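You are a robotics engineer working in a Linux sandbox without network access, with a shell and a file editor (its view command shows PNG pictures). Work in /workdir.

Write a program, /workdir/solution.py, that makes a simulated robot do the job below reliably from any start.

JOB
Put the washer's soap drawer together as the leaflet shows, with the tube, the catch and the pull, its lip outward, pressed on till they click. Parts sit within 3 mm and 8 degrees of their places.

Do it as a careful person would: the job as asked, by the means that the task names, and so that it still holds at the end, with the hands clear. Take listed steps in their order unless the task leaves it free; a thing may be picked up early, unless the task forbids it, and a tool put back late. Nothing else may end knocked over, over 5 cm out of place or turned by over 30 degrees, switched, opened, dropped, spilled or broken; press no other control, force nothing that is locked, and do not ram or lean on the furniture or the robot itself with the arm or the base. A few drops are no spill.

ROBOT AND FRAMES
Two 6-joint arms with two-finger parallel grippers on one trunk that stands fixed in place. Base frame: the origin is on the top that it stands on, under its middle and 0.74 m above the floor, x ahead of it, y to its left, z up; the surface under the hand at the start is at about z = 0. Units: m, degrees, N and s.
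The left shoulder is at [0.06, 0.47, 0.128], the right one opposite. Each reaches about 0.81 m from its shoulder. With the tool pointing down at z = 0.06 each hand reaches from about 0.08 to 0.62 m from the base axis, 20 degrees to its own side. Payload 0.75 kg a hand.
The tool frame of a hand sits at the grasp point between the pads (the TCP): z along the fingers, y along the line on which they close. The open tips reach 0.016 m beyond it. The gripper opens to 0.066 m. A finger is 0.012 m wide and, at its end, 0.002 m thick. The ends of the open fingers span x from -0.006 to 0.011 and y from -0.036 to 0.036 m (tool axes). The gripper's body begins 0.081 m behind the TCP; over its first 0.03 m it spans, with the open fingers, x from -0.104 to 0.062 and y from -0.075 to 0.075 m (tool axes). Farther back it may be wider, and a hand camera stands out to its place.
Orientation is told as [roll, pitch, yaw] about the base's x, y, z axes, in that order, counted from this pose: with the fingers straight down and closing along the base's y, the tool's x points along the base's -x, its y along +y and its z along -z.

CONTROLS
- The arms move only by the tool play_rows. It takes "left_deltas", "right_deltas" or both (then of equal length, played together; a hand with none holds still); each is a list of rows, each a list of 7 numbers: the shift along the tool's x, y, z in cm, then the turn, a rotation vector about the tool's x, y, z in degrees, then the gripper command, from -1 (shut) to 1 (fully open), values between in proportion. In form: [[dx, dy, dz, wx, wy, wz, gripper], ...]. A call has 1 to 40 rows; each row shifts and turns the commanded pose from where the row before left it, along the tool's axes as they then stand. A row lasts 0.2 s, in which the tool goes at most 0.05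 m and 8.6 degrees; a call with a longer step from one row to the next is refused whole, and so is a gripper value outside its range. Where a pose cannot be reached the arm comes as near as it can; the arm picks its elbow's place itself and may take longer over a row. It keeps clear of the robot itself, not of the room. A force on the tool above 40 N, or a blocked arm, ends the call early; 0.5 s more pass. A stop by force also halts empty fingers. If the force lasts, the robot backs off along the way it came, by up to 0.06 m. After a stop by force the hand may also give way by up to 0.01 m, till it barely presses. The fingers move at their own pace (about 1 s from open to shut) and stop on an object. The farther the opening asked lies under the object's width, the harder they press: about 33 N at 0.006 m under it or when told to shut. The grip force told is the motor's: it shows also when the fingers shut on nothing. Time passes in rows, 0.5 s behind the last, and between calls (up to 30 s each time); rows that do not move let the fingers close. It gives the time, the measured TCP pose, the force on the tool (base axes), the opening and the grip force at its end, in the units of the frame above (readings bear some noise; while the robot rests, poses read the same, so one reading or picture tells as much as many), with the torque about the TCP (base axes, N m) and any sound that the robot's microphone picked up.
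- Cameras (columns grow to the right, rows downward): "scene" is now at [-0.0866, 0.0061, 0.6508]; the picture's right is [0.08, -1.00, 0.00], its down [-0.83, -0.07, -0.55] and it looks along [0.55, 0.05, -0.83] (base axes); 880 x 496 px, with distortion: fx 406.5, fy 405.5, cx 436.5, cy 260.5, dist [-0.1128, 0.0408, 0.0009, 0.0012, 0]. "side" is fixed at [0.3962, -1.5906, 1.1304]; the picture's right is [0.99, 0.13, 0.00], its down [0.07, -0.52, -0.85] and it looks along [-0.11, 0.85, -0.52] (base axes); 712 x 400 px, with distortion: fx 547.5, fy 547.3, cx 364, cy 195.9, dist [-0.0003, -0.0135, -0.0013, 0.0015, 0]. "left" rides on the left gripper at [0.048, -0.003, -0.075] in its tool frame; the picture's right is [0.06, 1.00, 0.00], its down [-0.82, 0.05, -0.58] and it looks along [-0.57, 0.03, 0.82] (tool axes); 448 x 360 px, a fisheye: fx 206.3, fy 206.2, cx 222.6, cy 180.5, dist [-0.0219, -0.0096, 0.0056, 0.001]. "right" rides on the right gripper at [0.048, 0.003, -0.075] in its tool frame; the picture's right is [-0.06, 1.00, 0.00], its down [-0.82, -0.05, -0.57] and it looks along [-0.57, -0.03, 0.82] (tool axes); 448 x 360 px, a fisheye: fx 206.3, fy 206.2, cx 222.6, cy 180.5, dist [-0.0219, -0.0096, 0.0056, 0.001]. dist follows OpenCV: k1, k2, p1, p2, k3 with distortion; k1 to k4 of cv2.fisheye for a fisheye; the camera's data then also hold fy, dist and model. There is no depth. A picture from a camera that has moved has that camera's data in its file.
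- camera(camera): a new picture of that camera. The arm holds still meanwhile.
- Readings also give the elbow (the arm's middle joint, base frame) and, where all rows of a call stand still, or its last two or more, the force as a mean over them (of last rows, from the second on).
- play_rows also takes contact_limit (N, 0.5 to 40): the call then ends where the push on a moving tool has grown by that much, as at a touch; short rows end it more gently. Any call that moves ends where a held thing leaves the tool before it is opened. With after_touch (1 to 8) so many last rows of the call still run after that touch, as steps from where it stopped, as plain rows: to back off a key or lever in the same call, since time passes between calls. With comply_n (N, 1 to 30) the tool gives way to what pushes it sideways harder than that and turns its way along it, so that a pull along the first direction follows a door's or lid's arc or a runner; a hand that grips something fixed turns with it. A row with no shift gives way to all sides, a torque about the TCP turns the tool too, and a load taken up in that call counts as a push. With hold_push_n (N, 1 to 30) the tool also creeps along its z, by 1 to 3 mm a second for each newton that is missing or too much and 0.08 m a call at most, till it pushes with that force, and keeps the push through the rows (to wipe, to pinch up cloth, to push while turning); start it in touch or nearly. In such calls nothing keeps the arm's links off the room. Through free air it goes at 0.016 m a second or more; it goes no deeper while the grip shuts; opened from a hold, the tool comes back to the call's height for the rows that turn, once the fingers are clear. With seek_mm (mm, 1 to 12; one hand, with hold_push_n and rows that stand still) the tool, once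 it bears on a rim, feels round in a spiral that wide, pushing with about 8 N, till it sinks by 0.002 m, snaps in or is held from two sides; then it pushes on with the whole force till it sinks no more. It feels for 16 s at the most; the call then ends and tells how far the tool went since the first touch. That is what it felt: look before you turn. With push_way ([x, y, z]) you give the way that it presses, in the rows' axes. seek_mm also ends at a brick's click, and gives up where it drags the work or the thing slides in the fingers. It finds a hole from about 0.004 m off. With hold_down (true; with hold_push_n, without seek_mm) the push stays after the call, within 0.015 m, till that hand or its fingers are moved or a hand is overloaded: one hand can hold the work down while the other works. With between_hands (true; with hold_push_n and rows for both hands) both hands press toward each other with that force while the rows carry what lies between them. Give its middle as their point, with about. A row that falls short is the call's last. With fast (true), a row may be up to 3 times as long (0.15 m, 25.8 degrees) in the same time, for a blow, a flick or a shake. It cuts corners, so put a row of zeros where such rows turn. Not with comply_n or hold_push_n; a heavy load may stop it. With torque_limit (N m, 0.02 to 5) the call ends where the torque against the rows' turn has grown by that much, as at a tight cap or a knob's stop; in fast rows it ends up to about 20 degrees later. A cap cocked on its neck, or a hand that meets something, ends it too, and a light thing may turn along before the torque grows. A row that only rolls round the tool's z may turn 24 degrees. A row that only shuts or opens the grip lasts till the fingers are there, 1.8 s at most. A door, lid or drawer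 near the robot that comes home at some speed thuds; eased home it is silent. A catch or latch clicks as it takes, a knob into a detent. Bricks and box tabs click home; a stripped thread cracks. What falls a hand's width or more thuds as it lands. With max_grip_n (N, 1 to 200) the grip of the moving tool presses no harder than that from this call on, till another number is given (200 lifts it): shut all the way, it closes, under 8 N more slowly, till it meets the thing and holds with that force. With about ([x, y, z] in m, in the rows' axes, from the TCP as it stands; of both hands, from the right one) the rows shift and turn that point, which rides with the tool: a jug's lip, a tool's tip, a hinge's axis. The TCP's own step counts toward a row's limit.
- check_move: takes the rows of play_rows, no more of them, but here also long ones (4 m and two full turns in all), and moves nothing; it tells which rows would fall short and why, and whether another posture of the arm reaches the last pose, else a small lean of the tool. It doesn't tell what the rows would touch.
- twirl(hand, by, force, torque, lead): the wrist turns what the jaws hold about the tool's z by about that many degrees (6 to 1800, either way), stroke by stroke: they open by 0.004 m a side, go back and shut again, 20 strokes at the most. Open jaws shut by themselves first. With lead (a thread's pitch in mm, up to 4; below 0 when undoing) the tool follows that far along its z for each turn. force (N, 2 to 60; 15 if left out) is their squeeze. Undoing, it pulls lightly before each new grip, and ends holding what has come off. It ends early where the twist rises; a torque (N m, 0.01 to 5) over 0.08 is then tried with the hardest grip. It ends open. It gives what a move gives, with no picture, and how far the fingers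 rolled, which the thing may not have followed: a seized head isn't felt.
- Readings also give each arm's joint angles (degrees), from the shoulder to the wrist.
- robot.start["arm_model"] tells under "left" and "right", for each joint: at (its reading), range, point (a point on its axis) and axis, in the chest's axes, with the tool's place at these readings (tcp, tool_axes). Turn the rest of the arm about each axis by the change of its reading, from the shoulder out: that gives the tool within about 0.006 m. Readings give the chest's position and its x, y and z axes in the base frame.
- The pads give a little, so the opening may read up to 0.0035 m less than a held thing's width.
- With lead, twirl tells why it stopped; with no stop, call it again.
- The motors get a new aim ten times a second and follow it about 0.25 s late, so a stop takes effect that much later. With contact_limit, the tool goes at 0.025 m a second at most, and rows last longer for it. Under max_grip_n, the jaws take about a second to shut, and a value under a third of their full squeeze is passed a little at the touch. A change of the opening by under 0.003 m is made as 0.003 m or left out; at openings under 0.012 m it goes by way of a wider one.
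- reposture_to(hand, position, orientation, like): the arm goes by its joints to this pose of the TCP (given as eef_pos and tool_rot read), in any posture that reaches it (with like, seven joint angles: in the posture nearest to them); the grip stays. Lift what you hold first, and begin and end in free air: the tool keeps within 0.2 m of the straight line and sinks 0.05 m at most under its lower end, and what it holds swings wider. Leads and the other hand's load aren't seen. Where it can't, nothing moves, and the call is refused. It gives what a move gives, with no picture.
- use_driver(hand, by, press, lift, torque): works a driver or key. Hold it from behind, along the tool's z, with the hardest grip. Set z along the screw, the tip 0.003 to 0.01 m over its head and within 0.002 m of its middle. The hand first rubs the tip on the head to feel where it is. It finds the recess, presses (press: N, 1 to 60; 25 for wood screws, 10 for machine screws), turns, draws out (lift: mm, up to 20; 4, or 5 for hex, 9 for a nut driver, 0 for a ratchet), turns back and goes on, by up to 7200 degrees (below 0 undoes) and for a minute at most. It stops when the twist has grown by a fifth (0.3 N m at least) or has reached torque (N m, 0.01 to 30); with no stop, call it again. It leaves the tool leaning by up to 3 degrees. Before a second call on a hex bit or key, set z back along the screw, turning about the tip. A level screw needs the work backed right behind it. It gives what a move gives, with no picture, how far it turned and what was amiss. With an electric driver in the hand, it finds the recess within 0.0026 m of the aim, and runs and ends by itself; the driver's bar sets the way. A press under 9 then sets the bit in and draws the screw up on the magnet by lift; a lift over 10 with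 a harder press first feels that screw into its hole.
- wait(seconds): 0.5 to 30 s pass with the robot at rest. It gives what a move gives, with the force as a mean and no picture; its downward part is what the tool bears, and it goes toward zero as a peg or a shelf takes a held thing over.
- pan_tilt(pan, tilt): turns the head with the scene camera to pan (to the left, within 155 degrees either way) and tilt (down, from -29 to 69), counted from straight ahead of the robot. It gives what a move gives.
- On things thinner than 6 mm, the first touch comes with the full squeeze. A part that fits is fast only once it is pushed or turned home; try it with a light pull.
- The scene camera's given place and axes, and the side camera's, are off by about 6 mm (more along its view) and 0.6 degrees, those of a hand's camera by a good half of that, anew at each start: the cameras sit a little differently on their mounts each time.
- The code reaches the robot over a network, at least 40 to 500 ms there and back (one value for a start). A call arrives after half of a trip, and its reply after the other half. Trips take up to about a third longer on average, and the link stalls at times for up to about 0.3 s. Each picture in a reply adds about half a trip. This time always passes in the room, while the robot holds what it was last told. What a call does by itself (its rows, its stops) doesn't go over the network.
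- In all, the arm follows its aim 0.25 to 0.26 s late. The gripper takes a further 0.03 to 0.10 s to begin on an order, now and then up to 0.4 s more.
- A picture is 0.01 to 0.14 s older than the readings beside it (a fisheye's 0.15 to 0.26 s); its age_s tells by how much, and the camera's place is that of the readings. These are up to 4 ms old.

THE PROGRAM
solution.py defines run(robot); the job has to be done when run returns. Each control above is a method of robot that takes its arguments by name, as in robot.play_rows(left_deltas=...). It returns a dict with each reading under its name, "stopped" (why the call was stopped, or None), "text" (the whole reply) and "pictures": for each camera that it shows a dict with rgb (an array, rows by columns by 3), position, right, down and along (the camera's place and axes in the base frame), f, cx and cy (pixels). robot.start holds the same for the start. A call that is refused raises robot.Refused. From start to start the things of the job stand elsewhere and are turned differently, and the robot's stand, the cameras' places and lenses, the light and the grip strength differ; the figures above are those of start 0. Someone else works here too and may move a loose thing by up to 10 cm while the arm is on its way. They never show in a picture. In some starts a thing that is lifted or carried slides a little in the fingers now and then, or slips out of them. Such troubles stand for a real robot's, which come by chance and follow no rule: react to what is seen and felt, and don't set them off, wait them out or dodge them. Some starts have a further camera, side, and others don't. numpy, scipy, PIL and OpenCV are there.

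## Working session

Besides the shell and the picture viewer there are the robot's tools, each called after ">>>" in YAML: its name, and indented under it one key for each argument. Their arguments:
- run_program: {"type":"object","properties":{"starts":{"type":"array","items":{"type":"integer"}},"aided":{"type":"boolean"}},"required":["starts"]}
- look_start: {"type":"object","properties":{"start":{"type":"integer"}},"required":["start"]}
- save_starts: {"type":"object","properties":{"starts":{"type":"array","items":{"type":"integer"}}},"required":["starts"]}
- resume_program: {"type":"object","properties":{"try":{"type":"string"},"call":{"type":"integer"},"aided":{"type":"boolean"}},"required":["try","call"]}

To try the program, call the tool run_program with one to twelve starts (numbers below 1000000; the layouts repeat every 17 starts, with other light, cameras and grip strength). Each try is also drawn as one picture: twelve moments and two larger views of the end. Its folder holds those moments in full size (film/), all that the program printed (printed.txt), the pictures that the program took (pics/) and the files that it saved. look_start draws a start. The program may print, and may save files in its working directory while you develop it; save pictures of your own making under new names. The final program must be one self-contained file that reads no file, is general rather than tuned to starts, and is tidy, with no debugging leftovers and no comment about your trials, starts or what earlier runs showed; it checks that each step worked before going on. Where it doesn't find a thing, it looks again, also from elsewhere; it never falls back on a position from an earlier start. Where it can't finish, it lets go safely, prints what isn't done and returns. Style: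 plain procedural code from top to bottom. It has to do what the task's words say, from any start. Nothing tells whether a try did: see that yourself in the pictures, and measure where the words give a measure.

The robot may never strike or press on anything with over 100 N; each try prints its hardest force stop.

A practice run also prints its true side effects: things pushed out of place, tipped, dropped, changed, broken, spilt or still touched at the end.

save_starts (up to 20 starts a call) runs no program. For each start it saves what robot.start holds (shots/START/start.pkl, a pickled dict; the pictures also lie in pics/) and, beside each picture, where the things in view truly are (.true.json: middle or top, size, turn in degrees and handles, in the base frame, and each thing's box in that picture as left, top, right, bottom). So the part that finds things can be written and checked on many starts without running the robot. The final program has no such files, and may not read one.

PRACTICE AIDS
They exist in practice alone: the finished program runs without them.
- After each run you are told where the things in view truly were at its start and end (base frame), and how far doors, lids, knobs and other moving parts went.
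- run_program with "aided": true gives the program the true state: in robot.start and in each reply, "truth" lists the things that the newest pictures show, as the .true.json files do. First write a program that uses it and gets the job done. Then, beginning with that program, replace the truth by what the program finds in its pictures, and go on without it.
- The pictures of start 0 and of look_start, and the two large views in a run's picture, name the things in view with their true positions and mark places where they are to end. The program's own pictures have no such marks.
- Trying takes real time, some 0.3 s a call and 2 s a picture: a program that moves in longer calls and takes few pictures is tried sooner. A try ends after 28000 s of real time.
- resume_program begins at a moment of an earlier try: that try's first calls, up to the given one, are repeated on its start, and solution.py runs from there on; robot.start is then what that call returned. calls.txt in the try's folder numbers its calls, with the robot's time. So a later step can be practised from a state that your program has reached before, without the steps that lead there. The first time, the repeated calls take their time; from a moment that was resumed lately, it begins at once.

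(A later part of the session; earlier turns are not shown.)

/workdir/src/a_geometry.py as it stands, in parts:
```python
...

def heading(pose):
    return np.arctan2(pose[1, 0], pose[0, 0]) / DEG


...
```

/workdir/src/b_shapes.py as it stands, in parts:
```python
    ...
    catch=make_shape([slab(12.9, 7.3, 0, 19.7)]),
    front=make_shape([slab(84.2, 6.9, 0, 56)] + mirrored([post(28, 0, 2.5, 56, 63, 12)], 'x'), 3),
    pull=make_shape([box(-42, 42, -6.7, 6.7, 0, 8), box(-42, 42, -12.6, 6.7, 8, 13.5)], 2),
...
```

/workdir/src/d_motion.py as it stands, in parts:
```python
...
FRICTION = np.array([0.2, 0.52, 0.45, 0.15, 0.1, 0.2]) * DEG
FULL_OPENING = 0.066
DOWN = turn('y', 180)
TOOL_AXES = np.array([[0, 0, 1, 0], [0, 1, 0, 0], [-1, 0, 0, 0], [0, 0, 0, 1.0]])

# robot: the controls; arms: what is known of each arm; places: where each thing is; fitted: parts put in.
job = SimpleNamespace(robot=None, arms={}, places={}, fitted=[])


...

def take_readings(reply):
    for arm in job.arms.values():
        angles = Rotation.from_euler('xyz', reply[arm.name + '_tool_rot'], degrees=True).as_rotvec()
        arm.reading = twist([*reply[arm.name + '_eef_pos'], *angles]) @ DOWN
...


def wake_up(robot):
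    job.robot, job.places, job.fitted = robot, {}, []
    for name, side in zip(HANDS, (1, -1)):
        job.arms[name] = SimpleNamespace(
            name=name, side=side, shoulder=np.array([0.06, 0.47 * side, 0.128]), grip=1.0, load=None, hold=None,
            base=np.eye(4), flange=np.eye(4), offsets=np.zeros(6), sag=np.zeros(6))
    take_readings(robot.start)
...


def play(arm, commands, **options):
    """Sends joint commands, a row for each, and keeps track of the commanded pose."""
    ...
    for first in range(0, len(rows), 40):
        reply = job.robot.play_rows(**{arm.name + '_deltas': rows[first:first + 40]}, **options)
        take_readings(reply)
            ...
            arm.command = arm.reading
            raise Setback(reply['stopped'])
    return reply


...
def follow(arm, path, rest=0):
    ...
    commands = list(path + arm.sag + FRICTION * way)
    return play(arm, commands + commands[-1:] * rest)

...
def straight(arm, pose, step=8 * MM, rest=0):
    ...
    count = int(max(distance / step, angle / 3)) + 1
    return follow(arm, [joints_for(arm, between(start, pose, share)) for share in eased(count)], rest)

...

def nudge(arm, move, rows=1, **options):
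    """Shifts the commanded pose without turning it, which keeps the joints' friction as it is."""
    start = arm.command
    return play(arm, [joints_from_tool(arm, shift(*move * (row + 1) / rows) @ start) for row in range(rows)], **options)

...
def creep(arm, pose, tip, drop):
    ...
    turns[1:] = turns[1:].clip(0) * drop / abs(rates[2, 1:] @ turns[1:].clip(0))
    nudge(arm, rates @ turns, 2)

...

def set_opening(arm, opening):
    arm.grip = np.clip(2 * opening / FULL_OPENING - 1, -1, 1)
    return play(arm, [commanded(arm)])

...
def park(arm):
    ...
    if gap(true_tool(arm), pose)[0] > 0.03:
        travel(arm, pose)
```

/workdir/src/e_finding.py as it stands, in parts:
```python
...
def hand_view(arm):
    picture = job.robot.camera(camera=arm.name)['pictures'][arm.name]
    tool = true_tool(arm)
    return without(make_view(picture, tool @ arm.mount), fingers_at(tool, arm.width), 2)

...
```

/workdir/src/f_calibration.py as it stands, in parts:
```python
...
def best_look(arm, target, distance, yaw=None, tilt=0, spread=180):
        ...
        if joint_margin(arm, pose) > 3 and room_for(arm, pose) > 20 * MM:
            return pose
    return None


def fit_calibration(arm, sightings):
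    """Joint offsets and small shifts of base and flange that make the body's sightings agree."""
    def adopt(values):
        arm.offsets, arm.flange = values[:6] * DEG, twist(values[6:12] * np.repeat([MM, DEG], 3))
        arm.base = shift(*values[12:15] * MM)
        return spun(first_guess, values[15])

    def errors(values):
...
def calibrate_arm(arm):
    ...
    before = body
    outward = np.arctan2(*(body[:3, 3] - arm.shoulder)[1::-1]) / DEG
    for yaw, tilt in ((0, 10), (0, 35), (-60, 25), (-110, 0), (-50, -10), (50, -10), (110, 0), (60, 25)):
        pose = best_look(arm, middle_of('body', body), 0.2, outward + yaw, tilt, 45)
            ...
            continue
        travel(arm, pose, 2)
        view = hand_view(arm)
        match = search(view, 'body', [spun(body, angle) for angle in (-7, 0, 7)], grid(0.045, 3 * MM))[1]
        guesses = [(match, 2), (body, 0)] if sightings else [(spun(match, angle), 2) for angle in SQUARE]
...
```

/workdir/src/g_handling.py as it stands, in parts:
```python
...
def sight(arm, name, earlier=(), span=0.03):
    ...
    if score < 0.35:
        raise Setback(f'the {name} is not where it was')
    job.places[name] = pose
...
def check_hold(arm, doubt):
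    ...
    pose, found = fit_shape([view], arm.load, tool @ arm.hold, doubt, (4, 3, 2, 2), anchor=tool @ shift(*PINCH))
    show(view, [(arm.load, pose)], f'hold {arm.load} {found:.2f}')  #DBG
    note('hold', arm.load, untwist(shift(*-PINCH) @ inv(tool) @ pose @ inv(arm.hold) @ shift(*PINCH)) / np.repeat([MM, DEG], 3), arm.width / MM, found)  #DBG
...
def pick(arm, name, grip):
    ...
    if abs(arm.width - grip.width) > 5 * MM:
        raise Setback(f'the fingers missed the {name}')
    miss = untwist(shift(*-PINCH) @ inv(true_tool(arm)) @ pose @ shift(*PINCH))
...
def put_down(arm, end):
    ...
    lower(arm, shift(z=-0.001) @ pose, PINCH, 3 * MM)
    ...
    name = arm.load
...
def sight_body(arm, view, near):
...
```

View /workdir/pics/m.png

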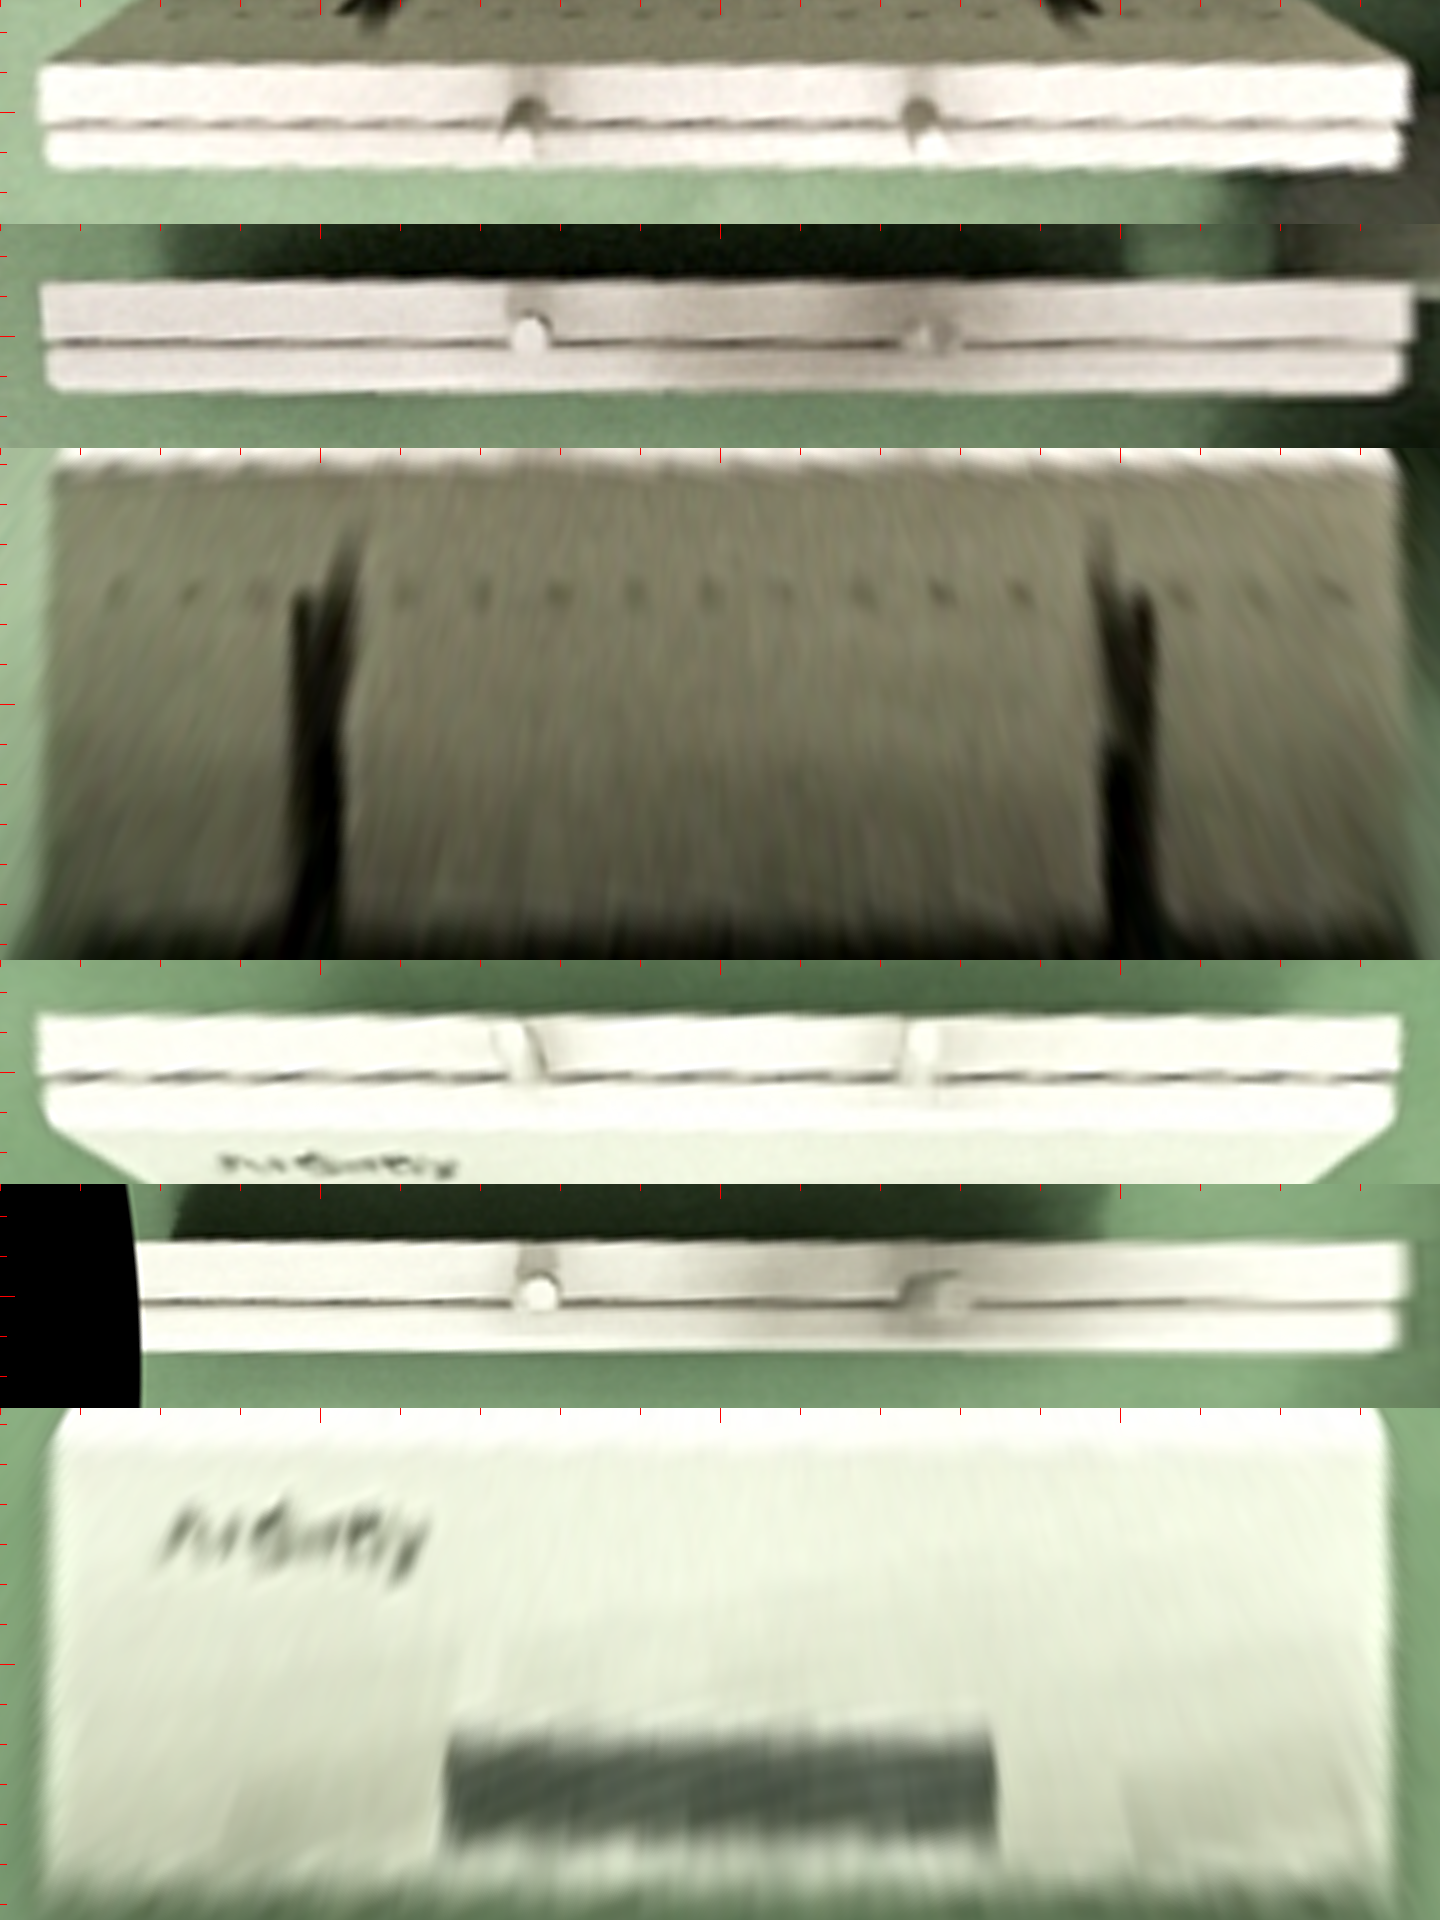

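```bash
cd /workdir; cp -r src dev/src_020; python - <<'E'
import re
def sub(f,a,b,n=1):
    s=open(f).read(); assert s.count(a)>=1,(f,a); open(f,'w').write(s.replace(a,b) if n==0 else s.replace(a,b,n))
sub('src/b_shapes.py',"[slab(84.2, 6.9, 0, 56)] + mirrored([post(28, 0, 2.5, 56, 63, 12)], 'x')","[slab(84.4, 6.9, 0, 56)] + mirrored([post(24.2, 0, 2.5, 56, 63, 12)], 'x')")
f='src/d_motion.py'
sub(f,"FULL_OPENING = 0.066\n","STIFFNESS = np.array([43, 265, 227, 10.4, 37.5, 10.4])\nFULL_OPENING = 0.066\n")
sub(f,"""# robot: the controls; arms: what is known of each arm; places: where each thing is; fitted: parts put in.
job = SimpleNamespace(robot=None, arms={}, places={}, fitted=[])
""","""# robot: the controls; arms: what is known of each arm; places: where each thing is. Of the parts, known: seen
# from near by, so that it is clear which way round they lie; strayed: dropped or knocked, and so in any posture;
# fitted: put into the body; clicked: heard to click; done: checked in their seats.
job = SimpleNamespace()
""")
sub(f,"""def wake_up(robot):
    job.robot, job.places, job.fitted = robot, {}, []
""","""def listen(arm, reply):
    \"\"\"Notes a click, or a clip coming loose, for the clip that is nearest to this hand.\"\"\"
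    sounds = str(reply.get('heard'))
    if 'snap' in sounds or 'pop' in sounds:
        name = min(CLICKING, key=lambda clip: gap(seat_of(clip), true_tool(arm))[0])
        if sounds.rfind('snap') > sounds.rfind('pop'):
            job.clicked.add(name)
        else:
            job.clicked.discard(name)
            job.done.discard(name)


def wake_up(robot):
    vars(job).update(robot=robot, arms={}, places={}, known=set(), strayed=set(), fitted=[], clicked=set(), done=set())
""")
sub(f,"""        take_readings(reply)
        if reply['stopped']:""","""        take_readings(reply)
        listen(arm, reply)
        if reply['stopped']:""")
sub(f,"def play(arm, commands, **options):","def play(arm, commands):")
sub(f,"rows[first:first + 40]}, **options)","rows[first:first + 40]})")
sub(f,"""            raise Setback(reply['stopped'])
    return reply
""","""            raise Setback(reply['stopped'])
""")
sub(f,"    return play(arm, commands + commands[-1:] * rest)","    play(arm, commands + commands[-1:] * rest)")
sub(f,"    return follow(arm, [joints_for(arm, between(","    follow(arm, [joints_for(arm, between(")
sub(f,"""def nudge(arm, move, rows=1, **options):""","def nudge(arm, move):")
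sub(f,"    return play(arm, [joints_from_tool(arm, shift(*move * (row + 1) / rows) @ start) for row in range(rows)], **options)","    play(arm, [joints_from_tool(arm, shift(*move * share) @ start) for share in (0.5, 1)])")
sub(f,"nudge(arm, rates @ turns, 2)","nudge(arm, rates @ turns)")
sub(f,"    return play(arm, [commanded(arm)])","    play(arm, [commanded(arm)])")
sub(f,"""def set_opening(arm, opening):""",'''def press(arm, tip, most, enough):
    """Presses straight down, harder and harder, till enough() holds, the push is `most` newtons or the tool slides."""
    heights = np.array([apply(tool_from_joints(arm, arm.joints + change), tip)[2] for change in 1e-4 * np.eye(7, 6, -1)])
    lead_per_newton = (heights[0] - heights[1:]) * 1e4 / STIFFNESS
    start, before = commanded(arm), true_tool(arm)
    for push in np.arange(2.5, most + 1, 2.5):
        if enough() or arm.force[2] > 34 or miss_of(arm, before, tip)[2] > 9 * MM:
            break
        play(arm, [start + push * lead_per_newton] * 2)
        note('press', push, -miss_of(arm, before, tip) / MM, gap(before, true_tool(arm))[1], arm.force)  #DBG
    play(arm, [commanded(arm) + share * (arm.joints + arm.sag - commanded(arm)) for share in (0.4, 0.8, 1, 1)])
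    note('eased', -miss_of(arm, before, tip) / MM, gap(before, true_tool(arm))[1], arm.force)  #DBG


def set_opening(arm, opening):''')
sub(f,"""        travel(arm, pose)
""","""        travel(arm, pose)


def make_way_for(arm):
    for other in job.arms.values():
        if other is not arm:
            park(other)
""")
f='src/f_calibration.py'
sub(f,"""            return pose
    return None
""","""            return pose
    return None


def go_and_look(arm, pose):
    if pose is None:
        raise Setback('there is no room to look from')
    make_way_for(arm)
    travel(arm, pose, 2)
    return hand_view(arm)
""")
sub(f,"""        travel(arm, pose, 2)
        view = hand_view(arm)
        match""","""        view = go_and_look(arm, pose)
        match""")
sub(f,"""    outward = np.arctan2(*(body[:3, 3] - arm.shoulder)[1::-1]) / DEG
""","""    outward = bearing(body[:3, 3] - arm.shoulder)
""")
s=open(f).read(); open(f,'w').write(s.rstrip('\n')+'\n\n\n')
sub('src/a_geometry.py',"""def heading(pose):
    return np.arctan2(pose[1, 0], pose[0, 0]) / DEG
""","""def bearing(vector):
    return np.arctan2(vector[1], vector[0]) / DEG


def heading(pose):
    return bearing(pose[:, 0])
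""")
f='src/e_finding.py'
sub(f,"""    picture = job.robot.camera(camera=arm.name)['pictures'][arm.name]
    tool = true_tool(arm)
""","""    reply = job.robot.camera(camera=arm.name)
    listen(arm, reply)
    picture, tool = reply['pictures'][arm.name], true_tool(arm)
""")
E
cat > src/g_planning.py <<'E'
# ---------------------------------------------------------------- grips and seats

def part(seat, entry, turns, pinches, free=0, pressing=0):
    """seat: its place on the body; entry: how far above that it meets its guide; turns: those that leave it the same;
    pinches: (place of the finger tips, yaws, width), the best first; free: how far it slides home by itself;
    pressing: the opening at which both finger tips bear on its top."""
    return SimpleNamespace(seat=shift(*np.array(seat) * MM), entry=entry * MM, turns=turns, pinches=pinches,
                           free=free * MM, pressing=pressing * MM)


ACROSS_Y, ACROSS_X = (0, 180), (90, 270)
DIVIDER_PINCHES = [((0, 0, 43.5), ACROSS_Y, 11.4), ((0, 0, 43.5), ACROSS_X, 29.8)]
# In the order of the leaflet.
PARTS = dict(
    tube=part((0, 38, 4), 12, ROUND, [((0, 0, 22), ROUND, 15), ((0, 0, 27), ROUND, 15)], pressing=8),
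    cap=part((0, 38, 12), 32, ROUND, [((0, 0, 24), ROUND, 24.8), ((0, 0, 31), ROUND, 24.8)]),
    cover=part((0, -45.3, 35), 9, OBLONG, [((0, 0, 8), ACROSS_X, 11.4), ((0, 0, 8), ACROSS_Y, 33.4)]),
    gate=part((-50.4, 35, 4), 40, OBLONG, DIVIDER_PINCHES),
    divider=part((50.4, -20, 4), 40, OBLONG, DIVIDER_PINCHES),
    cup=part((50.4, 52.3, 4), 40, SQUARE, [((0, 0, 42.5), SQUARE, 47)], pressing=42),
    catch=part((0, 88.5, 34), 10, OBLONG, [((0, 0, 7), ACROSS_X, 25.8), ((0, 0, 11.7), ACROSS_Y, 14.6)]),
    front=part((0, -87.6, 0), 40, KEYED, [((0, 0, 32), ACROSS_Y, 13.8)], free=15),
    pull=part((0, -87.6, 56), 7, KEYED, [((0, -2.95, 4.5), ACROSS_Y, 19.3)]),
)
CLICKING = ('tube', 'catch', 'pull')
PINCH = np.array([FINGER_X, 0, 12]) * MM
TIPS = np.array([FINGER_X, 0, 16]) * MM
PLAY = 14 * MM
EASY_REACH = 0.53


def pinch_pose(tips, yaw, tilt):
    """The tool pose whose finger ends close just above this point, along the y axis turned by yaw."""
    return shift(*tips + 4 * MM * UP) @ turn('z', yaw) @ turn('y', -tilt) @ DOWN @ shift(*-PINCH)


def grips(pinches, tilts=(0, 12, -12, 24, -24, 36)):
    """Ways to hold an upright thing, each with its width and a cost."""
    return [SimpleNamespace(pose=pinch_pose(np.array(tips) * MM, yaw, tilt), width=width * MM, cost=rank + (tilt / 14) ** 2)
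            for rank, (tips, yaws, width) in enumerate(pinches) for yaw in yaws for tilt in tilts]


def strain(arm, pose):
    """A cost for working at this pose, which grows near the arm's limits and at full stretch."""
    margin = min(joint_margin(arm, shift(z=height) @ pose) for height in (0, 0.075))
    stretch = max(0.0, 48 - joints_for(arm, shift(z=0.04) @ pose)[2] / DEG)
    return np.inf if margin < 4 else (stretch / 11) ** 2 + (max(0.0, 20 - margin) / 10) ** 2


def by_cost(options):
    return sorted((option for option in options if option.cost < np.inf), key=lambda option: option.cost)


def ways_to_take(pose, ways):
    """The arms and grips that reach a thing at this pose, the easiest first."""
    return by_cost(SimpleNamespace(arm=arm, grip=grip, cost=grip.cost + strain(arm, pose @ grip.pose))
                   for arm in job.arms.values() if not arm.load for grip in ways)


def has_room(name, pose, opening, margin):
    hand = hand_at(pose, opening)
    return lowest(hand) > 1.5 * MM and clearance(hand, obstacles(name)) > margin


def seat_of(name):
    if name == 'pull' and 'front' in job.done:
        return job.places['front'] @ shift(z=56 * MM)
    return job.places['body'] @ PARTS[name].seat


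def plan_fitting(name, pose):
    """The cheapest arm, grip and turn that take the part from this pose to its seat."""
    options, spec = [], PARTS[name]
    for way in ways_to_take(pose, grips(spec.pinches)):
        first_roll = joints_for(way.arm, pose @ way.grip.pose)[5]
        for angle in spec.turns:
            end = seat_of(name) @ shift(z=spec.free) @ turn('z', angle) @ way.grip.pose
            roll = joints_for(way.arm, end)[5]
            cost = way.cost + strain(way.arm, end) + abs(roll) / 4 + abs(roll - first_roll) / 8
            options.append(SimpleNamespace(arm=way.arm, grip=way.grip, angle=angle, end=end, cost=cost))
    for plan in by_cost(options):
        if (has_room(name, pose @ plan.grip.pose, plan.grip.width + PLAY, 2 * MM)
                and has_room(name, plan.end, plan.grip.width + 6 * MM, 0.5 * MM)):
            return plan
    return None


def slanted_grips(name, now, then, slants=(45, 40, 50, 35, 55)):
    """Grips that lean from the part's axis that points up now toward the one that will."""
    shape, across = SHAPES[name], np.cross(now, then)
    point = shape.middle + 2 * MM * now + np.ptp(shape.corners @ then) * slants[0] / 300 * then
    for slant in slants:
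        ahead = -np.cos(slant * DEG) * now - np.sin(slant * DEG) * then
        for side in (1, -1):
            pose = shift(*point)
            pose[:3, :3] = np.c_[np.cross(side * across, ahead), side * across, ahead]
            yield SimpleNamespace(pose=pose @ shift(*-PINCH), width=np.ptp(shape.corners @ across),
                                  cost=abs(slant - slants[0]) / 10)


def free_spots(name, rest, arms):
    """Clear places on the table for a part, those near it and well within the arms' reach first."""
    spots = grid(0.4, 0.02) + [0.25, 0, 0]
    reach = np.array([np.linalg.norm(spots[:, :2] - arm.shoulder[:2], axis=1) for arm in arms])
    cost = (np.linalg.norm(spots - middle_of(name), axis=1) / 0.1
            + ((np.abs(reach - 0.35) - 0.05).clip(0) ** 2).sum(0) / 0.06 ** 2)
    room = np.min([distance_to(shape, apply(inv(pose), spots + 4 * MM * UP)) for shape, pose in obstacles(name)], 0)
    radius = np.linalg.norm(apply(resting(name, rest), SHAPES[name].corners)[:, :2], axis=1).max()
    good = (room > min(radius, 0.04) + 0.045) & (spots[:, 0] > 0.06) & (spots[:, 0] < 0.45) & (reach.max(0) < 0.56)
    return spots[good][np.argsort(cost[good])]


def plan_moving(name, ways, rest, then_fine, hand_over=False):
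    """An arm, a grip and a place on the table where the part, resting that way, is fine for the next step."""
    pose = job.places[name]
    starts = [way for way in ways_to_take(pose, ways) if has_room(name, pose @ way.grip.pose, way.grip.width + PLAY, 3 * MM)]
    for way in starts[:6]:
        arm, grip = way.arm, way.grip
        first_roll = joints_for(arm, pose @ grip.pose)[5]
        for spot in free_spots(name, rest, job.arms.values() if hand_over else [arm])[:8]:
            options = []
            for angle in range(0, 360, 20):
                end = shift(*spot) @ turn('z', angle) @ resting(name, rest)
                joints = joints_for(arm, end @ grip.pose)
                cost = strain(arm, end @ grip.pose) + abs(joints[3]) + abs(joints[5] - first_roll) / 4
                options.append(SimpleNamespace(arm=arm, grip=grip, end=end, cost=way.cost + cost))
            for plan in by_cost(options)[:6]:
                if (has_room(name, plan.end @ grip.pose, grip.width + PLAY, 10 * MM)
                        and clearance([(SHAPES[name], plan.end)], obstacles(name)) > 25 * MM and then_fine(plan.end)):
                    return plan
    return None


FOOTPRINT = make_shape([slab(78.1, 80, -5, 90), box(-85, 85, -100, -80, -5, 90), box(-13, 13, 80, 96.3, -5, 90)], 20)
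WALL_PINCHES = [((x, 5, 30), ACROSS_X, 3) for x in (24.2, -24.2, 76.6, -76.6)] + [((-50, 78.5, 30), ACROSS_Y, 3)]


def overreach(name, bodies):
    """For each pose of the body, how far the part's seat is beyond easy reach of the arms that get at the part."""
    shoulders = np.array([arm.shoulder[:2] for arm in job.arms.values()])
    spans = np.linalg.norm(shoulders - middle_of(name)[:2], axis=1)
    seats = (np.array(bodies) @ PARTS[name].seat)[:, None, :2, 3]
    reach = np.linalg.norm(seats - shoulders[spans <= max(EASY_REACH, spans.min())], axis=2)
    return (reach.min(1) - EASY_REACH).clip(0)


def plan_sliding(name):
    """An arm, a grip on a wall and a clear way that bring the body nearer for this part and the ones after it."""
    body = job.places['body']
    moves = [(move, angle) for move in grid(0.15, 0.015) for angle in range(-45, 46, 15)]
    ends = np.array([shift(*move) @ spun(body, angle) for move, angle in moves])
    costs = np.array([np.linalg.norm(move) / 0.04 + abs(angle) / 20 for move, angle in moves])
    costs += overreach(name, ends) / 0.002 + (0.21 - np.linalg.norm(ends[:, :2, 3], axis=1)).clip(0) / 0.01
    costs += sum((overreach(other, ends) / 0.012).clip(0, 2) for other in PARTS if other in job.places and other not in job.fitted)
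    costs[overreach(name, ends) > max(0.0, overreach(name, [body])[0] - 0.02)] = np.inf
    others = np.vstack([apply(pose, shape.point[::2]) for shape, pose in obstacles('body', *job.fitted)])
    others = others[(others[:, 2] < 0.07) & (np.linalg.norm(others - body[:3, 3], axis=1) < 0.38)]

    def room(pose):
        return distance_to(FOOTPRINT, apply(inv(pose), others)).min(initial=1.0)

    least = min(20 * MM, room(body) - 2 * MM)
    options = by_cost(SimpleNamespace(end=end, cost=cost + max(0.0, 0.045 - room(end)) / 0.008)
                      for end, cost in zip(ends, costs) if cost < np.inf and room(end) > least)
    ways = ways_to_take(body, grips(WALL_PINCHES, (0, 12, -12, 24)))
    ways = [way for way in ways if way.cost < 7 and has_room('body', body @ way.grip.pose, 3 * MM + PLAY, 2 * MM)]
    for option in options:
        path = [between(body, option.end, share) for share in np.linspace(0.1, 1, 10)]
        if min(map(room, path)) < min(least, 12 * MM):
            continue
        for way in ways:
            hands = [pose @ way.grip.pose for pose in path]
            if (max(strain(way.arm, hand) for hand in hands) < 4
                    and clearance([(PALM, hand) for hand in hands], obstacles('body', *job.fitted)) > 10 * MM):
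                return SimpleNamespace(arm=way.arm, grip=way.grip, end=option.end)
    return None


E
cat > src/h_handling.py <<'E'
# ---------------------------------------------------------------- looking at things from near by

def screens_for(name):
    return [(SHAPES[other], pose) for other, pose in job.places.items()
            if other != name and np.linalg.norm(middle_of(other) - middle_of(name)) < 0.15]


def nearest_arm(point):
    return min((arm for arm in job.arms.values() if not arm.load), key=lambda arm: np.linalg.norm(point - arm.shoulder))


def locate(views, name, poses, span):
    """Fits a part to the views, starting from the pose that matches the last one best; gives (score, pose)."""
    view, screens = views[-1], screens_for(name)
    pose = search(view, name, poses, grid(span, 2 * MM), screens)[1]
    pose = fit_shape([view], name, pose, ON_TABLE, (6, 4), screens=screens, coarse=2)[0]
    lean = 3 if name in DIVIDERS else 0.4
    doubt = (5, 5, 3 if len(views) > 1 else 0.3, lean, lean, 8)
    pose = fit_shape(views, name, pose, doubt, (4, 3, 2, 2), screens=screens)[0]
    still = np.zeros((1, 3))
    scores = [match(seen, name, pose, still, screens)[0] for seen in views for match in (outline_match, edge_match)]
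    show(view, [(name, pose)], f'sight {name} {np.mean(scores):.2f}')  #DBG
    note('locate', name, (pose - job.places[name])[:3, 3] / MM, pose[:3, 3] / MM, heading(pose), np.array(scores))  #DBG
    return np.mean(scores), pose


def adopt(name, sighting):
    score, pose = sighting
    if score < 0.4:
        raise Setback(f'the {name} is not where it was')
    job.places[name] = pose


def sight(views, name, span):
    """Looks for a part near where it should be, and corrects its place."""
    angles = (0, -6, 6, -12, 12) if span > 0.01 else (0,)
    adopt(name, locate(views, name, [about_middle(name, job.places[name], turn('z', angle)) for angle in angles], span))


def disc(inner, outer):
    points = grid(outer, outer / 14)
    return points[np.abs(np.linalg.norm(points, axis=1) - (inner + outer) / 2) <= (outer - inner) / 2] * MM


def strips(middle, half):
    return np.array([[side * middle + x, 0, z] for side in (-1, 1) for x in (-half, 0, half) for z in range(-12, 8)]) * MM


# One of two opposite faces has a dark opening: the axis that it faces, how far it is from the origin and the other
# face is, points on the opening and beside it, and the ratio of their brightness that parts the two faces.
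OPENINGS = dict(tube=((0, 0, -1), (0, 39.7), disc(0, 5.6), disc(5.6, 6.3), 0.365),
                catch=((0, 0, -1), (0, 19.7), disc(0, 3), disc(5, 6.3), 0.6),
                front=((0, 1, 0), (6.9, -6.9), strips(50.2, 1.5) + 28 * MM * UP, strips(62, 3) + 28 * MM * UP, 0.65))


def other_way_round(name, pose):
    """The pose with the part's two like ends or sides swapped."""
    half_turn = shift(*SHAPES[name].middle) @ turn('y' if name in ('tube', 'catch') else 'z', 180)
    return pose @ half_turn @ shift(*-SHAPES[name].middle)


def looks_reversed(view, name, pose):
    """Whether the face that shows is the wrong one, for a part at this pose."""
    axis, depths, opening, beside, parting = OPENINGS[name]
    facing = (apply(inv(pose), view.pose[:3, 3]) - SHAPES[name].middle) @ axis > 0
    face = pose @ shift(*np.abs(axis) * depths[not facing] * MM)
    inside, around = (sample(view.rgb.max(2), project(view, apply(face, points))) for points in (opening, beside))
    ratio = inside.mean() / max(np.median(around), 1)
    note('opening', name, facing, ratio, np.median(around), 'TRUE reversed', truly_reversed(name, pose))  #DBG
    return (ratio < parting) != facing


def best_face_look(name):
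    """The arm and pose that best show one of the two faces by which the part's way round is told."""
    axis = np.array(OPENINGS[name][0] if name in OPENINGS else (0, 1, 0))
    options = []
    for arm in job.arms.values():
        for side in (1, -1):
            normal = job.places[name][:3, :3] @ axis * side
            target = middle_of(name) + normal * np.ptp(SHAPES[name].corners @ axis) / 2
            yaw, tilt = (bearing(-normal), 35) if normal[2] < 0.5 else (bearing(target - arm.shoulder), 0)
            pose = best_look(arm, target, 0.14 if name == 'front' else 0.09, yaw, tilt, 30) if normal[2] > -0.5 else None
            if pose is not None:
                line = apply(pose, arm.mount[:3, 3]) - target
                options.append(SimpleNamespace(arm=arm, pose=pose, cost=-line @ normal / (line @ line)))
    if not options:
        raise Setback(f'there is no room to look at the {name}')
    return by_cost(options)[0]


def identify(name):
    """Looks at a part from two sides to learn how it rests and which way round it is."""
    arm, spot = nearest_arm(middle_of(name)), middle_of(name) * [1, 1, 0]
    arm.grip = 1.0
    first = go_and_look(arm, best_look(arm, middle_of(name), 0.16, bearing(spot - arm.shoulder), 15))
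    sightings = [locate([first], name, [shift(*spot) @ turn('z', angle) @ resting(name, rest) for angle in headings(name, rest)], 0.024)
                 for rest in RESTS[name]]
    adopt(name, max(sightings, key=lambda sighting: sighting[0]))
    if name in ('tube', 'catch', 'front', 'pull'):
        look = best_face_look(name)
        look.arm.grip = 1.0
        views = [first] * (look.arm is arm) + [go_and_look(look.arm, look.pose)]
        poses = [job.places[name]] + [other_way_round(name, job.places[name])] * (name == 'pull')
        adopt(name, max((locate(views, name, [pose], 0.008) for pose in poses), key=lambda sighting: sighting[0]))
        if name in OPENINGS and looks_reversed(views[-1], name, job.places[name]):
            job.places[name] = other_way_round(name, job.places[name])
        verdict(name)  #DBG
    job.known.add(name)


def sight_body(arm, view, near=False):
    """Corrects the body's place from a view of its rim; from near by only a part of it shows."""
    pose, screens = job.places['body'], with_body(job.places['body'], job.fitted)
    view = without(view, load_of(arm, true_tool(arm)), 4)
    if not near:
        pose = search(view, 'body', [spun(pose, angle) for angle in np.arange(-9, 10, 1.5)], grid(0.016, MM), screens, edge_match)[1]
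    doubt = (0.7, 0.7, 0.3, 0.1, 0.1, 0.5) if near else (3, 3, 1.5, 0.2, 0.2, 2)
    pose, found = fit_shape([view], 'body', pose, doubt, (4, 3, 2, 2), anchor=place_of(pose) @ shift(z=0.044), screens=screens)
    show(view, [('body', pose)], f'body {found:.2f}')  #DBG
    note('body', 'near' if near else 'far', untwist(inv(job.places['body']) @ pose) / np.repeat([MM, DEG], 3), found)  #DBG
    if found < 0.55 and not near:
        raise Setback('the body is not where it was')
    if found > 0.7 or not near:
        move_body(place_of(pose) @ turn('z', heading(pose)))


def check_hold(arm, view):
    """Measures how the load sits in the fingers; takes that over where it has slid or swung."""
    tool = true_tool(arm)
    held = tool @ arm.hold
    anchor = shift(*apply(tool, PINCH)) @ turn('z', bearing(tool[:, 1]) - 90)
    slid = search(view, arm.load, [held], np.outer(np.arange(3, 15) * MM, -UP), match=edge_match)[1]
    fits = [fit_shape([view], arm.load, pose, (0.7, 0.4, 2.5, 1, 3, 1.5), (4, 3, 2, 2), anchor=anchor) for pose in (held, slid)]
    pose, found = fits[int(fits[1][1] > fits[0][1] + 0.1)]
    change = untwist(inv(anchor) @ pose @ inv(held) @ anchor) / np.repeat([MM, DEG], 3)
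    show(view, [(arm.load, pose)], f'hold {arm.load} {found:.2f}')  #DBG
    note('hold', arm.load, change, arm.width / MM, fits[0][1], fits[1][1])  #DBG
    if found > 0.6 and (np.abs(change) > (1.5, 1.5, 2, 4, 3, 3)).any():
        note('HOLD CHANGED')  #DBG
        arm.hold = inv(tool) @ pose


# ---------------------------------------------------------------- moving things

def close_on(arm, name, grip):
    """Brings the fingers down around a thing and shuts them."""
    set_opening(arm, grip.width + PLAY)
    pose = job.places[name] @ grip.pose
    run_up(arm, pose, 0.02)
    settle(arm, pose, 1.2 * MM, 3)
    set_opening(arm, 0)
    miss = untwist(shift(*-PINCH) @ inv(true_tool(arm)) @ pose @ shift(*PINCH))
    note('gripped', name, arm.width / MM, grip.width / MM, miss / np.repeat([MM, DEG], 3))  #DBG
    if not max(grip.width - 4 * MM, 0.6 * MM) < arm.width < grip.width + 3 * MM:
        raise Setback(f'the fingers missed the {name}')
    return shift(*PINCH) @ twist(miss * [1, 0, 1, 0, 1, 0]) @ shift(*-PINCH) @ inv(grip.pose)


def lift_clear(arm):
    poses = [shift(z=height) @ true_tool(arm) for height in np.arange(0.035, 0.08, 0.01)]
    straight(arm, next((pose for pose in poses if room_for(arm, pose) > 14 * MM), poses[-1]), rest=1)


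def pick(arm, name, grip):
    """Measures the part from two sides, grips it and lifts it."""
    arm.grip = 1.0
    yaw = heading(job.places[name] @ grip.pose @ DOWN)
    aside = min((yaw + 90, yaw - 90), key=lambda angle: abs(joints_for(arm, look_pose(arm, middle_of(name), 0.16, angle, 10))[5]))
    views = [go_and_look(arm, best_look(arm, middle_of(name), 0.16, aside, 10))]
    sight(views, name, 0.03)
    top = apply(job.places[name], SHAPES[name].corners)[:, 2].max()
    pose = job.places[name] @ grip.pose
    views.append(go_and_look(arm, shift(z=max(0.032, top + 0.016 - apply(pose, TIPS)[2])) @ pose))
    sight(views, name, 0.006)
    arm.hold = close_on(arm, name, grip)
    arm.load, arm.gripped = name, arm.width
    lift_clear(arm)
    view, tool = hand_view(arm), true_tool(arm)
    check_hold(arm, view)
    pose = fit_shape([view], name, tool @ arm.hold, (0.8, 0.5, 0.4, 1, 1, 1.5), (3, 2, 2), anchor=tool @ shift(*PINCH))[0]
    arm.hold = inv(tool) @ pose
    if name in ('tube', 'catch'): looks_reversed(view, name, pose)  #DBG


def let_go(arm, extra):
    arm.load = None
    set_opening(arm, arm.width + extra)
    straight(arm, shift(z=0.045) @ true_tool(arm))


def put_down(arm, end):
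    name = arm.load
    check_hold(arm, go_and_look(arm, shift(z=0.04) @ end @ inv(arm.hold)))
    pose = end @ inv(arm.hold)
    run_up(arm, pose, 0.024)
    run_up(arm, pose, 0.012)
    lower(arm, shift(z=-2 * MM) @ pose, PINCH, 3 * MM)
    note('put down', untwist(inv(end) @ true_tool(arm) @ arm.hold) / np.repeat([MM, DEG], 3))  #DBG
    job.places[name] = shift(*(true_tool(arm) @ arm.hold - end)[:2, 3]) @ end
    let_go(arm, PLAY)


def move_part(name, plan):
    if plan is None:
        raise Setback(f'there is no way to get at the {name}')
    note('MOVE', name, plan.arm.name, plan.cost, plan.end[:3, 3], joints_for(plan.arm, job.places[name] @ plan.grip.pose) / DEG, joints_for(plan.arm, plan.end @ plan.grip.pose) / DEG)  #DBG
    pick(plan.arm, name, plan.grip)
    put_down(plan.arm, plan.end)


def stand_up(name):
    """Turns a part a quarter toward upright, or else lays it where that can be done."""
    pose = job.places[name]
    now = pose[2, :3].round()
    then, rest = (UP, UPRIGHT) if now[2] == 0 else (np.array([0, 1.0, 0]), ON_SIDE)
    ways = list(slanted_grips(name, now, then))

    def can_turn(start):
        return any(way.cost < 1.5 and has_room(name, start @ way.grip.pose, way.grip.width + PLAY, 8 * MM)
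                   for way in ways_to_take(start, ways))

    plan = plan_moving(name, ways, rest, lambda end: rest is ON_SIDE or plan_fitting(name, end))
    if plan is None or plan.cost > 6:
        plan = plan_moving(name, list(slanted_grips(name, now, then, (0, 12, -12))), rotation_of(pose), can_turn) or plan
    move_part(name, plan)


def pass_over(name):
    """Stands a part where it can be taken to its seat from."""
    def is_easy(end):
        plan = plan_fitting(name, end)
        return plan is not None and plan.cost < 6

    ways = grips(PARTS[name].pinches) if name not in DIVIDERS else []
    move_part(name, plan_moving(name, ways, UPRIGHT, is_easy) or plan_moving(name, ways, UPRIGHT, is_easy, True))


def slide_body(plan):
    """Takes the body by a wall and slides it over the table."""
    arm, grip = plan.arm, plan.grip
    note('SLIDE', arm.name, job.places['body'][:3, 3], heading(job.places['body']), plan.end[:3, 3], heading(plan.end), grip.cost)  #DBG
    arm.grip = 1.0
    sight_body(arm, go_and_look(arm, shift(z=0.06) @ job.places['body'] @ grip.pose))
    travel(arm, shift(z=0.035) @ job.places['body'] @ grip.pose)
    hold = close_on(arm, 'body', grip)
    start = job.places['body']
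    count = int(max(gap(start, plan.end)[0] / (5 * MM), gap(start, plan.end)[1] / 2)) + 2
    follow(arm, [joints_for(arm, shift(z=3 * MM) @ between(start, plan.end, share) @ inv(hold)) for share in eased(count)], 1)
    note('slid', miss_of(arm, plan.end @ inv(hold), PINCH) / MM, arm.force)  #DBG
    lower(arm, plan.end @ inv(hold), PINCH, 3 * MM)
    pose = true_tool(arm) @ hold
    move_body(shift(*pose[:2, 3], start[2, 3]) @ turn('z', heading(pose)))
    let_go(arm, PLAY)
    arm.grip = 1.0
    sight_body(arm, go_and_look(arm, shift(z=0.06) @ job.places['body'] @ grip.pose))


E
cat > src/i_fitting.py <<'E'
# ---------------------------------------------------------------- putting parts in

RETRY_SHIFTS = np.array([(0, 0), (0, 0), (1, 0), (-1, 0), (0, 1), (0, -1)]) * MM


def sight_seat(arm, near):
    """Measures the load and its seat in one picture."""
    view = hand_view(arm)
    check_hold(arm, view)
    sight_body(arm, view, near)
    if arm.load == 'pull':
        view, front = without(view, load_of(arm, true_tool(arm)), 4), job.places['front']
        pose, found = fit_shape([view], 'front', front, (0.6, 0.6, 0.1, 0.05, 0.05, 0.3), (3, 2, 2), anchor=front @ shift(z=0.056))
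        note('front', untwist(inv(seat_of('front')) @ pose) / np.repeat([MM, DEG], 3), found)  #DBG
        if found > 0.6:
            job.places['front'] = pose


def put_in(arm, angle):
    """Lowers the load into its guide, trying again where it catches, and presses it home if it has to click."""
    name, spec = arm.load, PARTS[arm.load]

    def tool_at(height, aside=(0, 0)):
        return seat_of(name) @ shift(*aside, height) @ turn('z', angle) @ inv(arm.hold)

    def offset(): return untwist(inv(seat_of(name)) @ true_tool(arm) @ arm.hold @ turn('z', -angle)) / np.repeat([MM, DEG], 3)  #DBG
    high = min(spec.entry + 0.055, 0.08)
    if strain(arm, tool_at(spec.free)) == np.inf and joint_margin(arm, tool_at(high)) < 1:
        raise Setback(f'the seat of the {name} is out of reach')
    travel(arm, tool_at(high), 2)
    for aside in RETRY_SHIFTS:
        sight_seat(arm, False)
        straight(arm, tool_at(spec.entry + 0.034))
        run_up(arm, tool_at(spec.entry), 0.021)
        run_up(arm, tool_at(spec.entry), 0.012)
        sight_seat(arm, True)
        tip = arm.hold[:3, 3]
        settle(arm, tool_at(spec.entry + 2 * MM, aside), 0.6 * MM, 4, tip)
        note('hover', offset())  #DBG
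        left = lower(arm, tool_at(max(spec.entry - 9 * MM, -MM), aside), tip, 2.5 * MM)
        note('peck', left / MM, offset(), arm.force, truth(name))  #DBG
        if left < 4.5 * MM or name in job.clicked:
            break
        straight(arm, tool_at(high), 5 * MM, 2)
    else:
        raise Setback(f'the {name} catches on its guide')
    if name not in job.clicked:
        left = lower(arm, tool_at(spec.free - MM), tip, 4 * MM)
        note('down', left / MM, offset(), arm.force, truth(name))  #DBG
    press(arm, tip, 27.5 if name in CLICKING else 0, lambda: name in job.clicked)
    job.places[name] = seat_of(name) @ turn('z', angle)
    job.fitted.append(name)
    let_go(arm, 6 * MM)


def press_on_top(name, most):
    """Presses a part home with the finger tips; the tube is pressed through its cap, if that is on."""
    outer = 'cap' if name == 'tube' and 'cap' in job.fitted else name
    top = SHAPES[outer].solids[0 if outer == 'front' else -1][:, 2].max() if outer != 'cup' else SHAPES[outer].corners[:, 2].max()
    opening, yaws = PARTS[outer].pressing, [yaw for pinch in PARTS[outer].pinches for yaw in pinch[1]]
    ways = [way for way in ways_to_take(job.places[outer], grips([((0, 0, top / MM), yaws, 0)]))
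            if has_room(outer, job.places[outer] @ way.grip.pose, opening, MM)]
    if not ways:
        raise Setback(f'there is no way to press on the {name}')
    arm, grip = ways[0].arm, ways[0].grip
    note('PRESS ON TOP', name, arm.name, grip.cost)  #DBG
    arm.grip = 1.0
    sight_body(arm, go_and_look(arm, shift(z=0.05) @ job.places[outer] @ grip.pose))
    set_opening(arm, opening)
    pose = job.places[outer] @ grip.pose
    run_up(arm, pose, 0.024)
    settle(arm, shift(z=4 * MM) @ pose, 0.8 * MM, 3)
    lower(arm, shift(z=min(0.0, seat_of(outer)[2, 3] - job.places[outer][2, 3]) - 4 * MM) @ pose, TIPS, 3 * MM)
    press(arm, TIPS, most, lambda: name in job.clicked)
    straight(arm, shift(z=0.04) @ true_tool(arm))


def is_seated(name):
    """Measures a part against the body's rim, from a second side if in doubt, and notes its place."""
    arm, spec = nearest_arm(middle_of(name)), PARTS[name]
    arm.grip = 1.0
    angle = min(spec.turns, key=lambda angle: gap(seat_of(name) @ turn('z', angle), job.places[name])[1])
    target = (middle_of(name) + middle_of('body')) / 2 + 0.015 * UP
    seen = []
    for swing in (-30, 45):
        view = go_and_look(arm, best_look(arm, target, 0.16, bearing(target - arm.shoulder) + swing * arm.side, 25, 45))
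        sight_body(arm, view)
        seen.append((view, inv(job.places['body']) @ view.pose))
        for view, from_body in seen:
            view.pose = job.places['body'] @ from_body
        views, seat, screens = [view for view, _ in seen], seat_of(name) @ turn('z', angle), screens_for(name)
        lifts = np.outer(np.arange(3 * MM, spec.entry + 6 * MM, MM), UP)
        high = shift(*lifts[sum(edge_match(view, name, seat, lifts, screens) for view in views).argmax()]) @ seat
        fits = [fit_shape(views, name, pose, (0.8, 0.8, 2.5, 1.5, 1.5, 1.5), (4, 3, 2, 2), screens=screens) for pose in (seat, high)]
        pose, found = fits[int(fits[1][1] > fits[0][1] + 0.08)]
        off, tilt = np.linalg.norm(middle_of(name, pose) - middle_of(name, seat)), gap(seat, pose)[1]
        show(view, [(name, pose)], f'seated {name} {found:.2f}')  #DBG
        note('seated', name, apply(inv(seat_of(name)), middle_of(name, pose)) / MM - SHAPES[name].middle / MM, tilt, fits[0][1], fits[1][1], truth(name))  #DBG
        if found > 0.55 and off < (1.6 + len(seen) * 0.5) * MM and tilt < 6:
            job.places[name] = shift(*(middle_of(name, pose) - middle_of(name, seat))[:2]) @ seat
            return True
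    if found < 0.4:
        job.fitted.remove(name)
        raise Setback(f'the {name} is not in its seat')
    job.places[name] = pose
    return False


def finish(name):
    """Checks a part that has been put in, presses it home if need be, and else gives it up for a new try."""
    for attempt in range(3):
        if name in job.clicked:
            job.done.add(name)
            return
        if is_seated(name) and name not in CLICKING:
            job.done.add(name)
            return
        if attempt < 2:
            press_on_top(name, 30 if name in CLICKING else 7.5)
    job.fitted.remove(name)
    if name == 'tube':
        job.places[name] = other_way_round(name, job.places[name])


E
cat > src/y_task.py <<'E'
# ---------------------------------------------------------------- the job

def prepare():
    look_round()
    if 'body' not in job.places:
        raise Setback('the body is not to be seen')
    for arm in job.arms.values():
        if not arm.calibrated:
            calibrate_mount(arm)
            calibrate_arm(arm)
            arm.calibrated = True


def next_step(name):
    """Does the next thing that it takes to get this part into its seat."""
    if name in job.fitted:
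        finish(name)
        return
    if name not in job.places:
        raise Setback(f'the {name} is not to be seen')
    if name not in job.known and name in ('tube', 'catch', 'front', 'pull'):
        identify(name)
        return
    sliding = plan_sliding(name) if overreach(name, [job.places['body']])[0] > 0.012 else None
    if sliding:
        slide_body(sliding)
    elif job.places[name][2, 2] < 0.7:
        stand_up(name)
    elif (plan := plan_fitting(name, job.places[name])) is None:
        pass_over(name)
    else:
        note('PLAN', name, plan.arm.name, plan.cost, plan.grip.cost, plan.angle, joints_for(plan.arm, plan.end) / DEG)  #DBG
        pick(plan.arm, name, plan.grip)
        put_in(plan.arm, plan.angle)


def free_hands():
    """Sets down what a hand still holds where it was taken from, and lifts the hands clear."""
    for arm in job.arms.values():
        if arm.load and abs(arm.width - arm.gripped) < 4 * MM:
            lift_clear(arm)
            put_down(arm, job.places[arm.load])
        elif room_for(arm, true_tool(arm)) < 10 * MM or arm.load:
            let_go(arm, 8 * MM)


def run(robot):
    if not resumed(robot):  #DBG
        wake_up(robot)
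    setbacks = 0
    for _ in range(90):
        todo = [name for name in PARTS if name not in job.done]
        if not todo or setbacks > 3:
            break
        checkpoint(todo[0])  #DBG
        try:
            if not all(arm.calibrated for arm in job.arms.values()):
                prepare()
            else:
                next_step(todo[0])
        except Setback as setback:
            note('SETBACK', setback)  #DBG
            print('Setback:', todo[0], setback)
            setbacks += 1
            job.known.discard(todo[0])
            free_hands()
            look_round()
    for arm in job.arms.values():
        park(arm)
    print('Not done:' if todo else 'The drawer is together.', *todo)
    final_report()  #DBG


E
rm src/g_handling.py
python - <<'E'
def sub(f,a,b):
    s=open(f).read(); assert s.count(a)>=1,(f,a); open(f,'w').write(s.replace(a,b,1))
sub('/workdir/src/d_motion.py',"grip=1.0, load=None, hold=None,\n            base=","grip=1.0, load=None, hold=None,\n            gripped=0.0, calibrated=False, base=")
f='/workdir/src/z_debug.py'
sub(f,"def checkpoint(tag):",'''def true_rot(name):
    t = _D.truth.get(TN[name])
    if not t: return None
    return turn('z', t['yaw'] + 90 * (name == 'tube')) @ (INVERTED if t['tilt'] > 135 else ON_SIDE if t['tilt'] > 45 else UPRIGHT)
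INVERTED = turn('x', 180)
def truly_reversed(name, pose):
    want = true_rot(name)
    if want is None: return None
    k = 2 if name in ('tube', 'catch') else 1
    return round(float(want[:3, k] @ pose[:3, k]), 1)
def verdict(name):
    v = truly_reversed(name, job.places[name]); note('VERDICT', name, v)
    if v is not None and v < -0.5:
        print('WRONG WAY', name); job.places[name] = other_way_round(name, job.places[name])
def final_report():
    job.robot.pan_tilt(pan=0, tilt=60); job.robot.camera(camera='scene')
    for n in PARTS: note('FINAL', n, truth(n))
def checkpoint(tag):''')
sub(f,"fitted=job.fitted, truth=_D.truth)","fitted=job.fitted, job={k: getattr(job, k) for k in ('known', 'strayed', 'clicked', 'done')}, truth=_D.truth)")
sub(f,"note('REPLY', name, extra, [k for k in r if not k.startswith(('left', 'right', 'chest', 'head pan'))])","note('REPLY', name, extra)")
E
cat >> dev/lib.py <<'E'
def truly_reversed(*a): return None
def verdict(*a): pass
def truth(*a): return ''
def checkpoint(*a): pass
def final_report(): pass
def resumed(r): return False
E
sed -i 's/^    if not resumed(robot):  #DBG$/    if not resumed(robot): wake_up(robot)  #DBG/; s/^        wake_up(robot)$/    #FINAL wake_up(robot)/' src/y_task.py
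cat > build.sh <<'E'
#!/bin/bash
# build.sh [final]
cd /workdir
if [ "$1" = final ]; then cat src/[a-y]_*.py | grep -v '#DBG' | sed 's/#FINAL //' | python -c "import sys;print(sys.stdin.read().rstrip())" > solution.py; else cat src/[a-z]_*.py > solution.py; fi
python -c "import ast;ast.parse(open('solution.py').read())" && wc -l solution.py
E
./build.sh
```

```text
1717 solution.py
```

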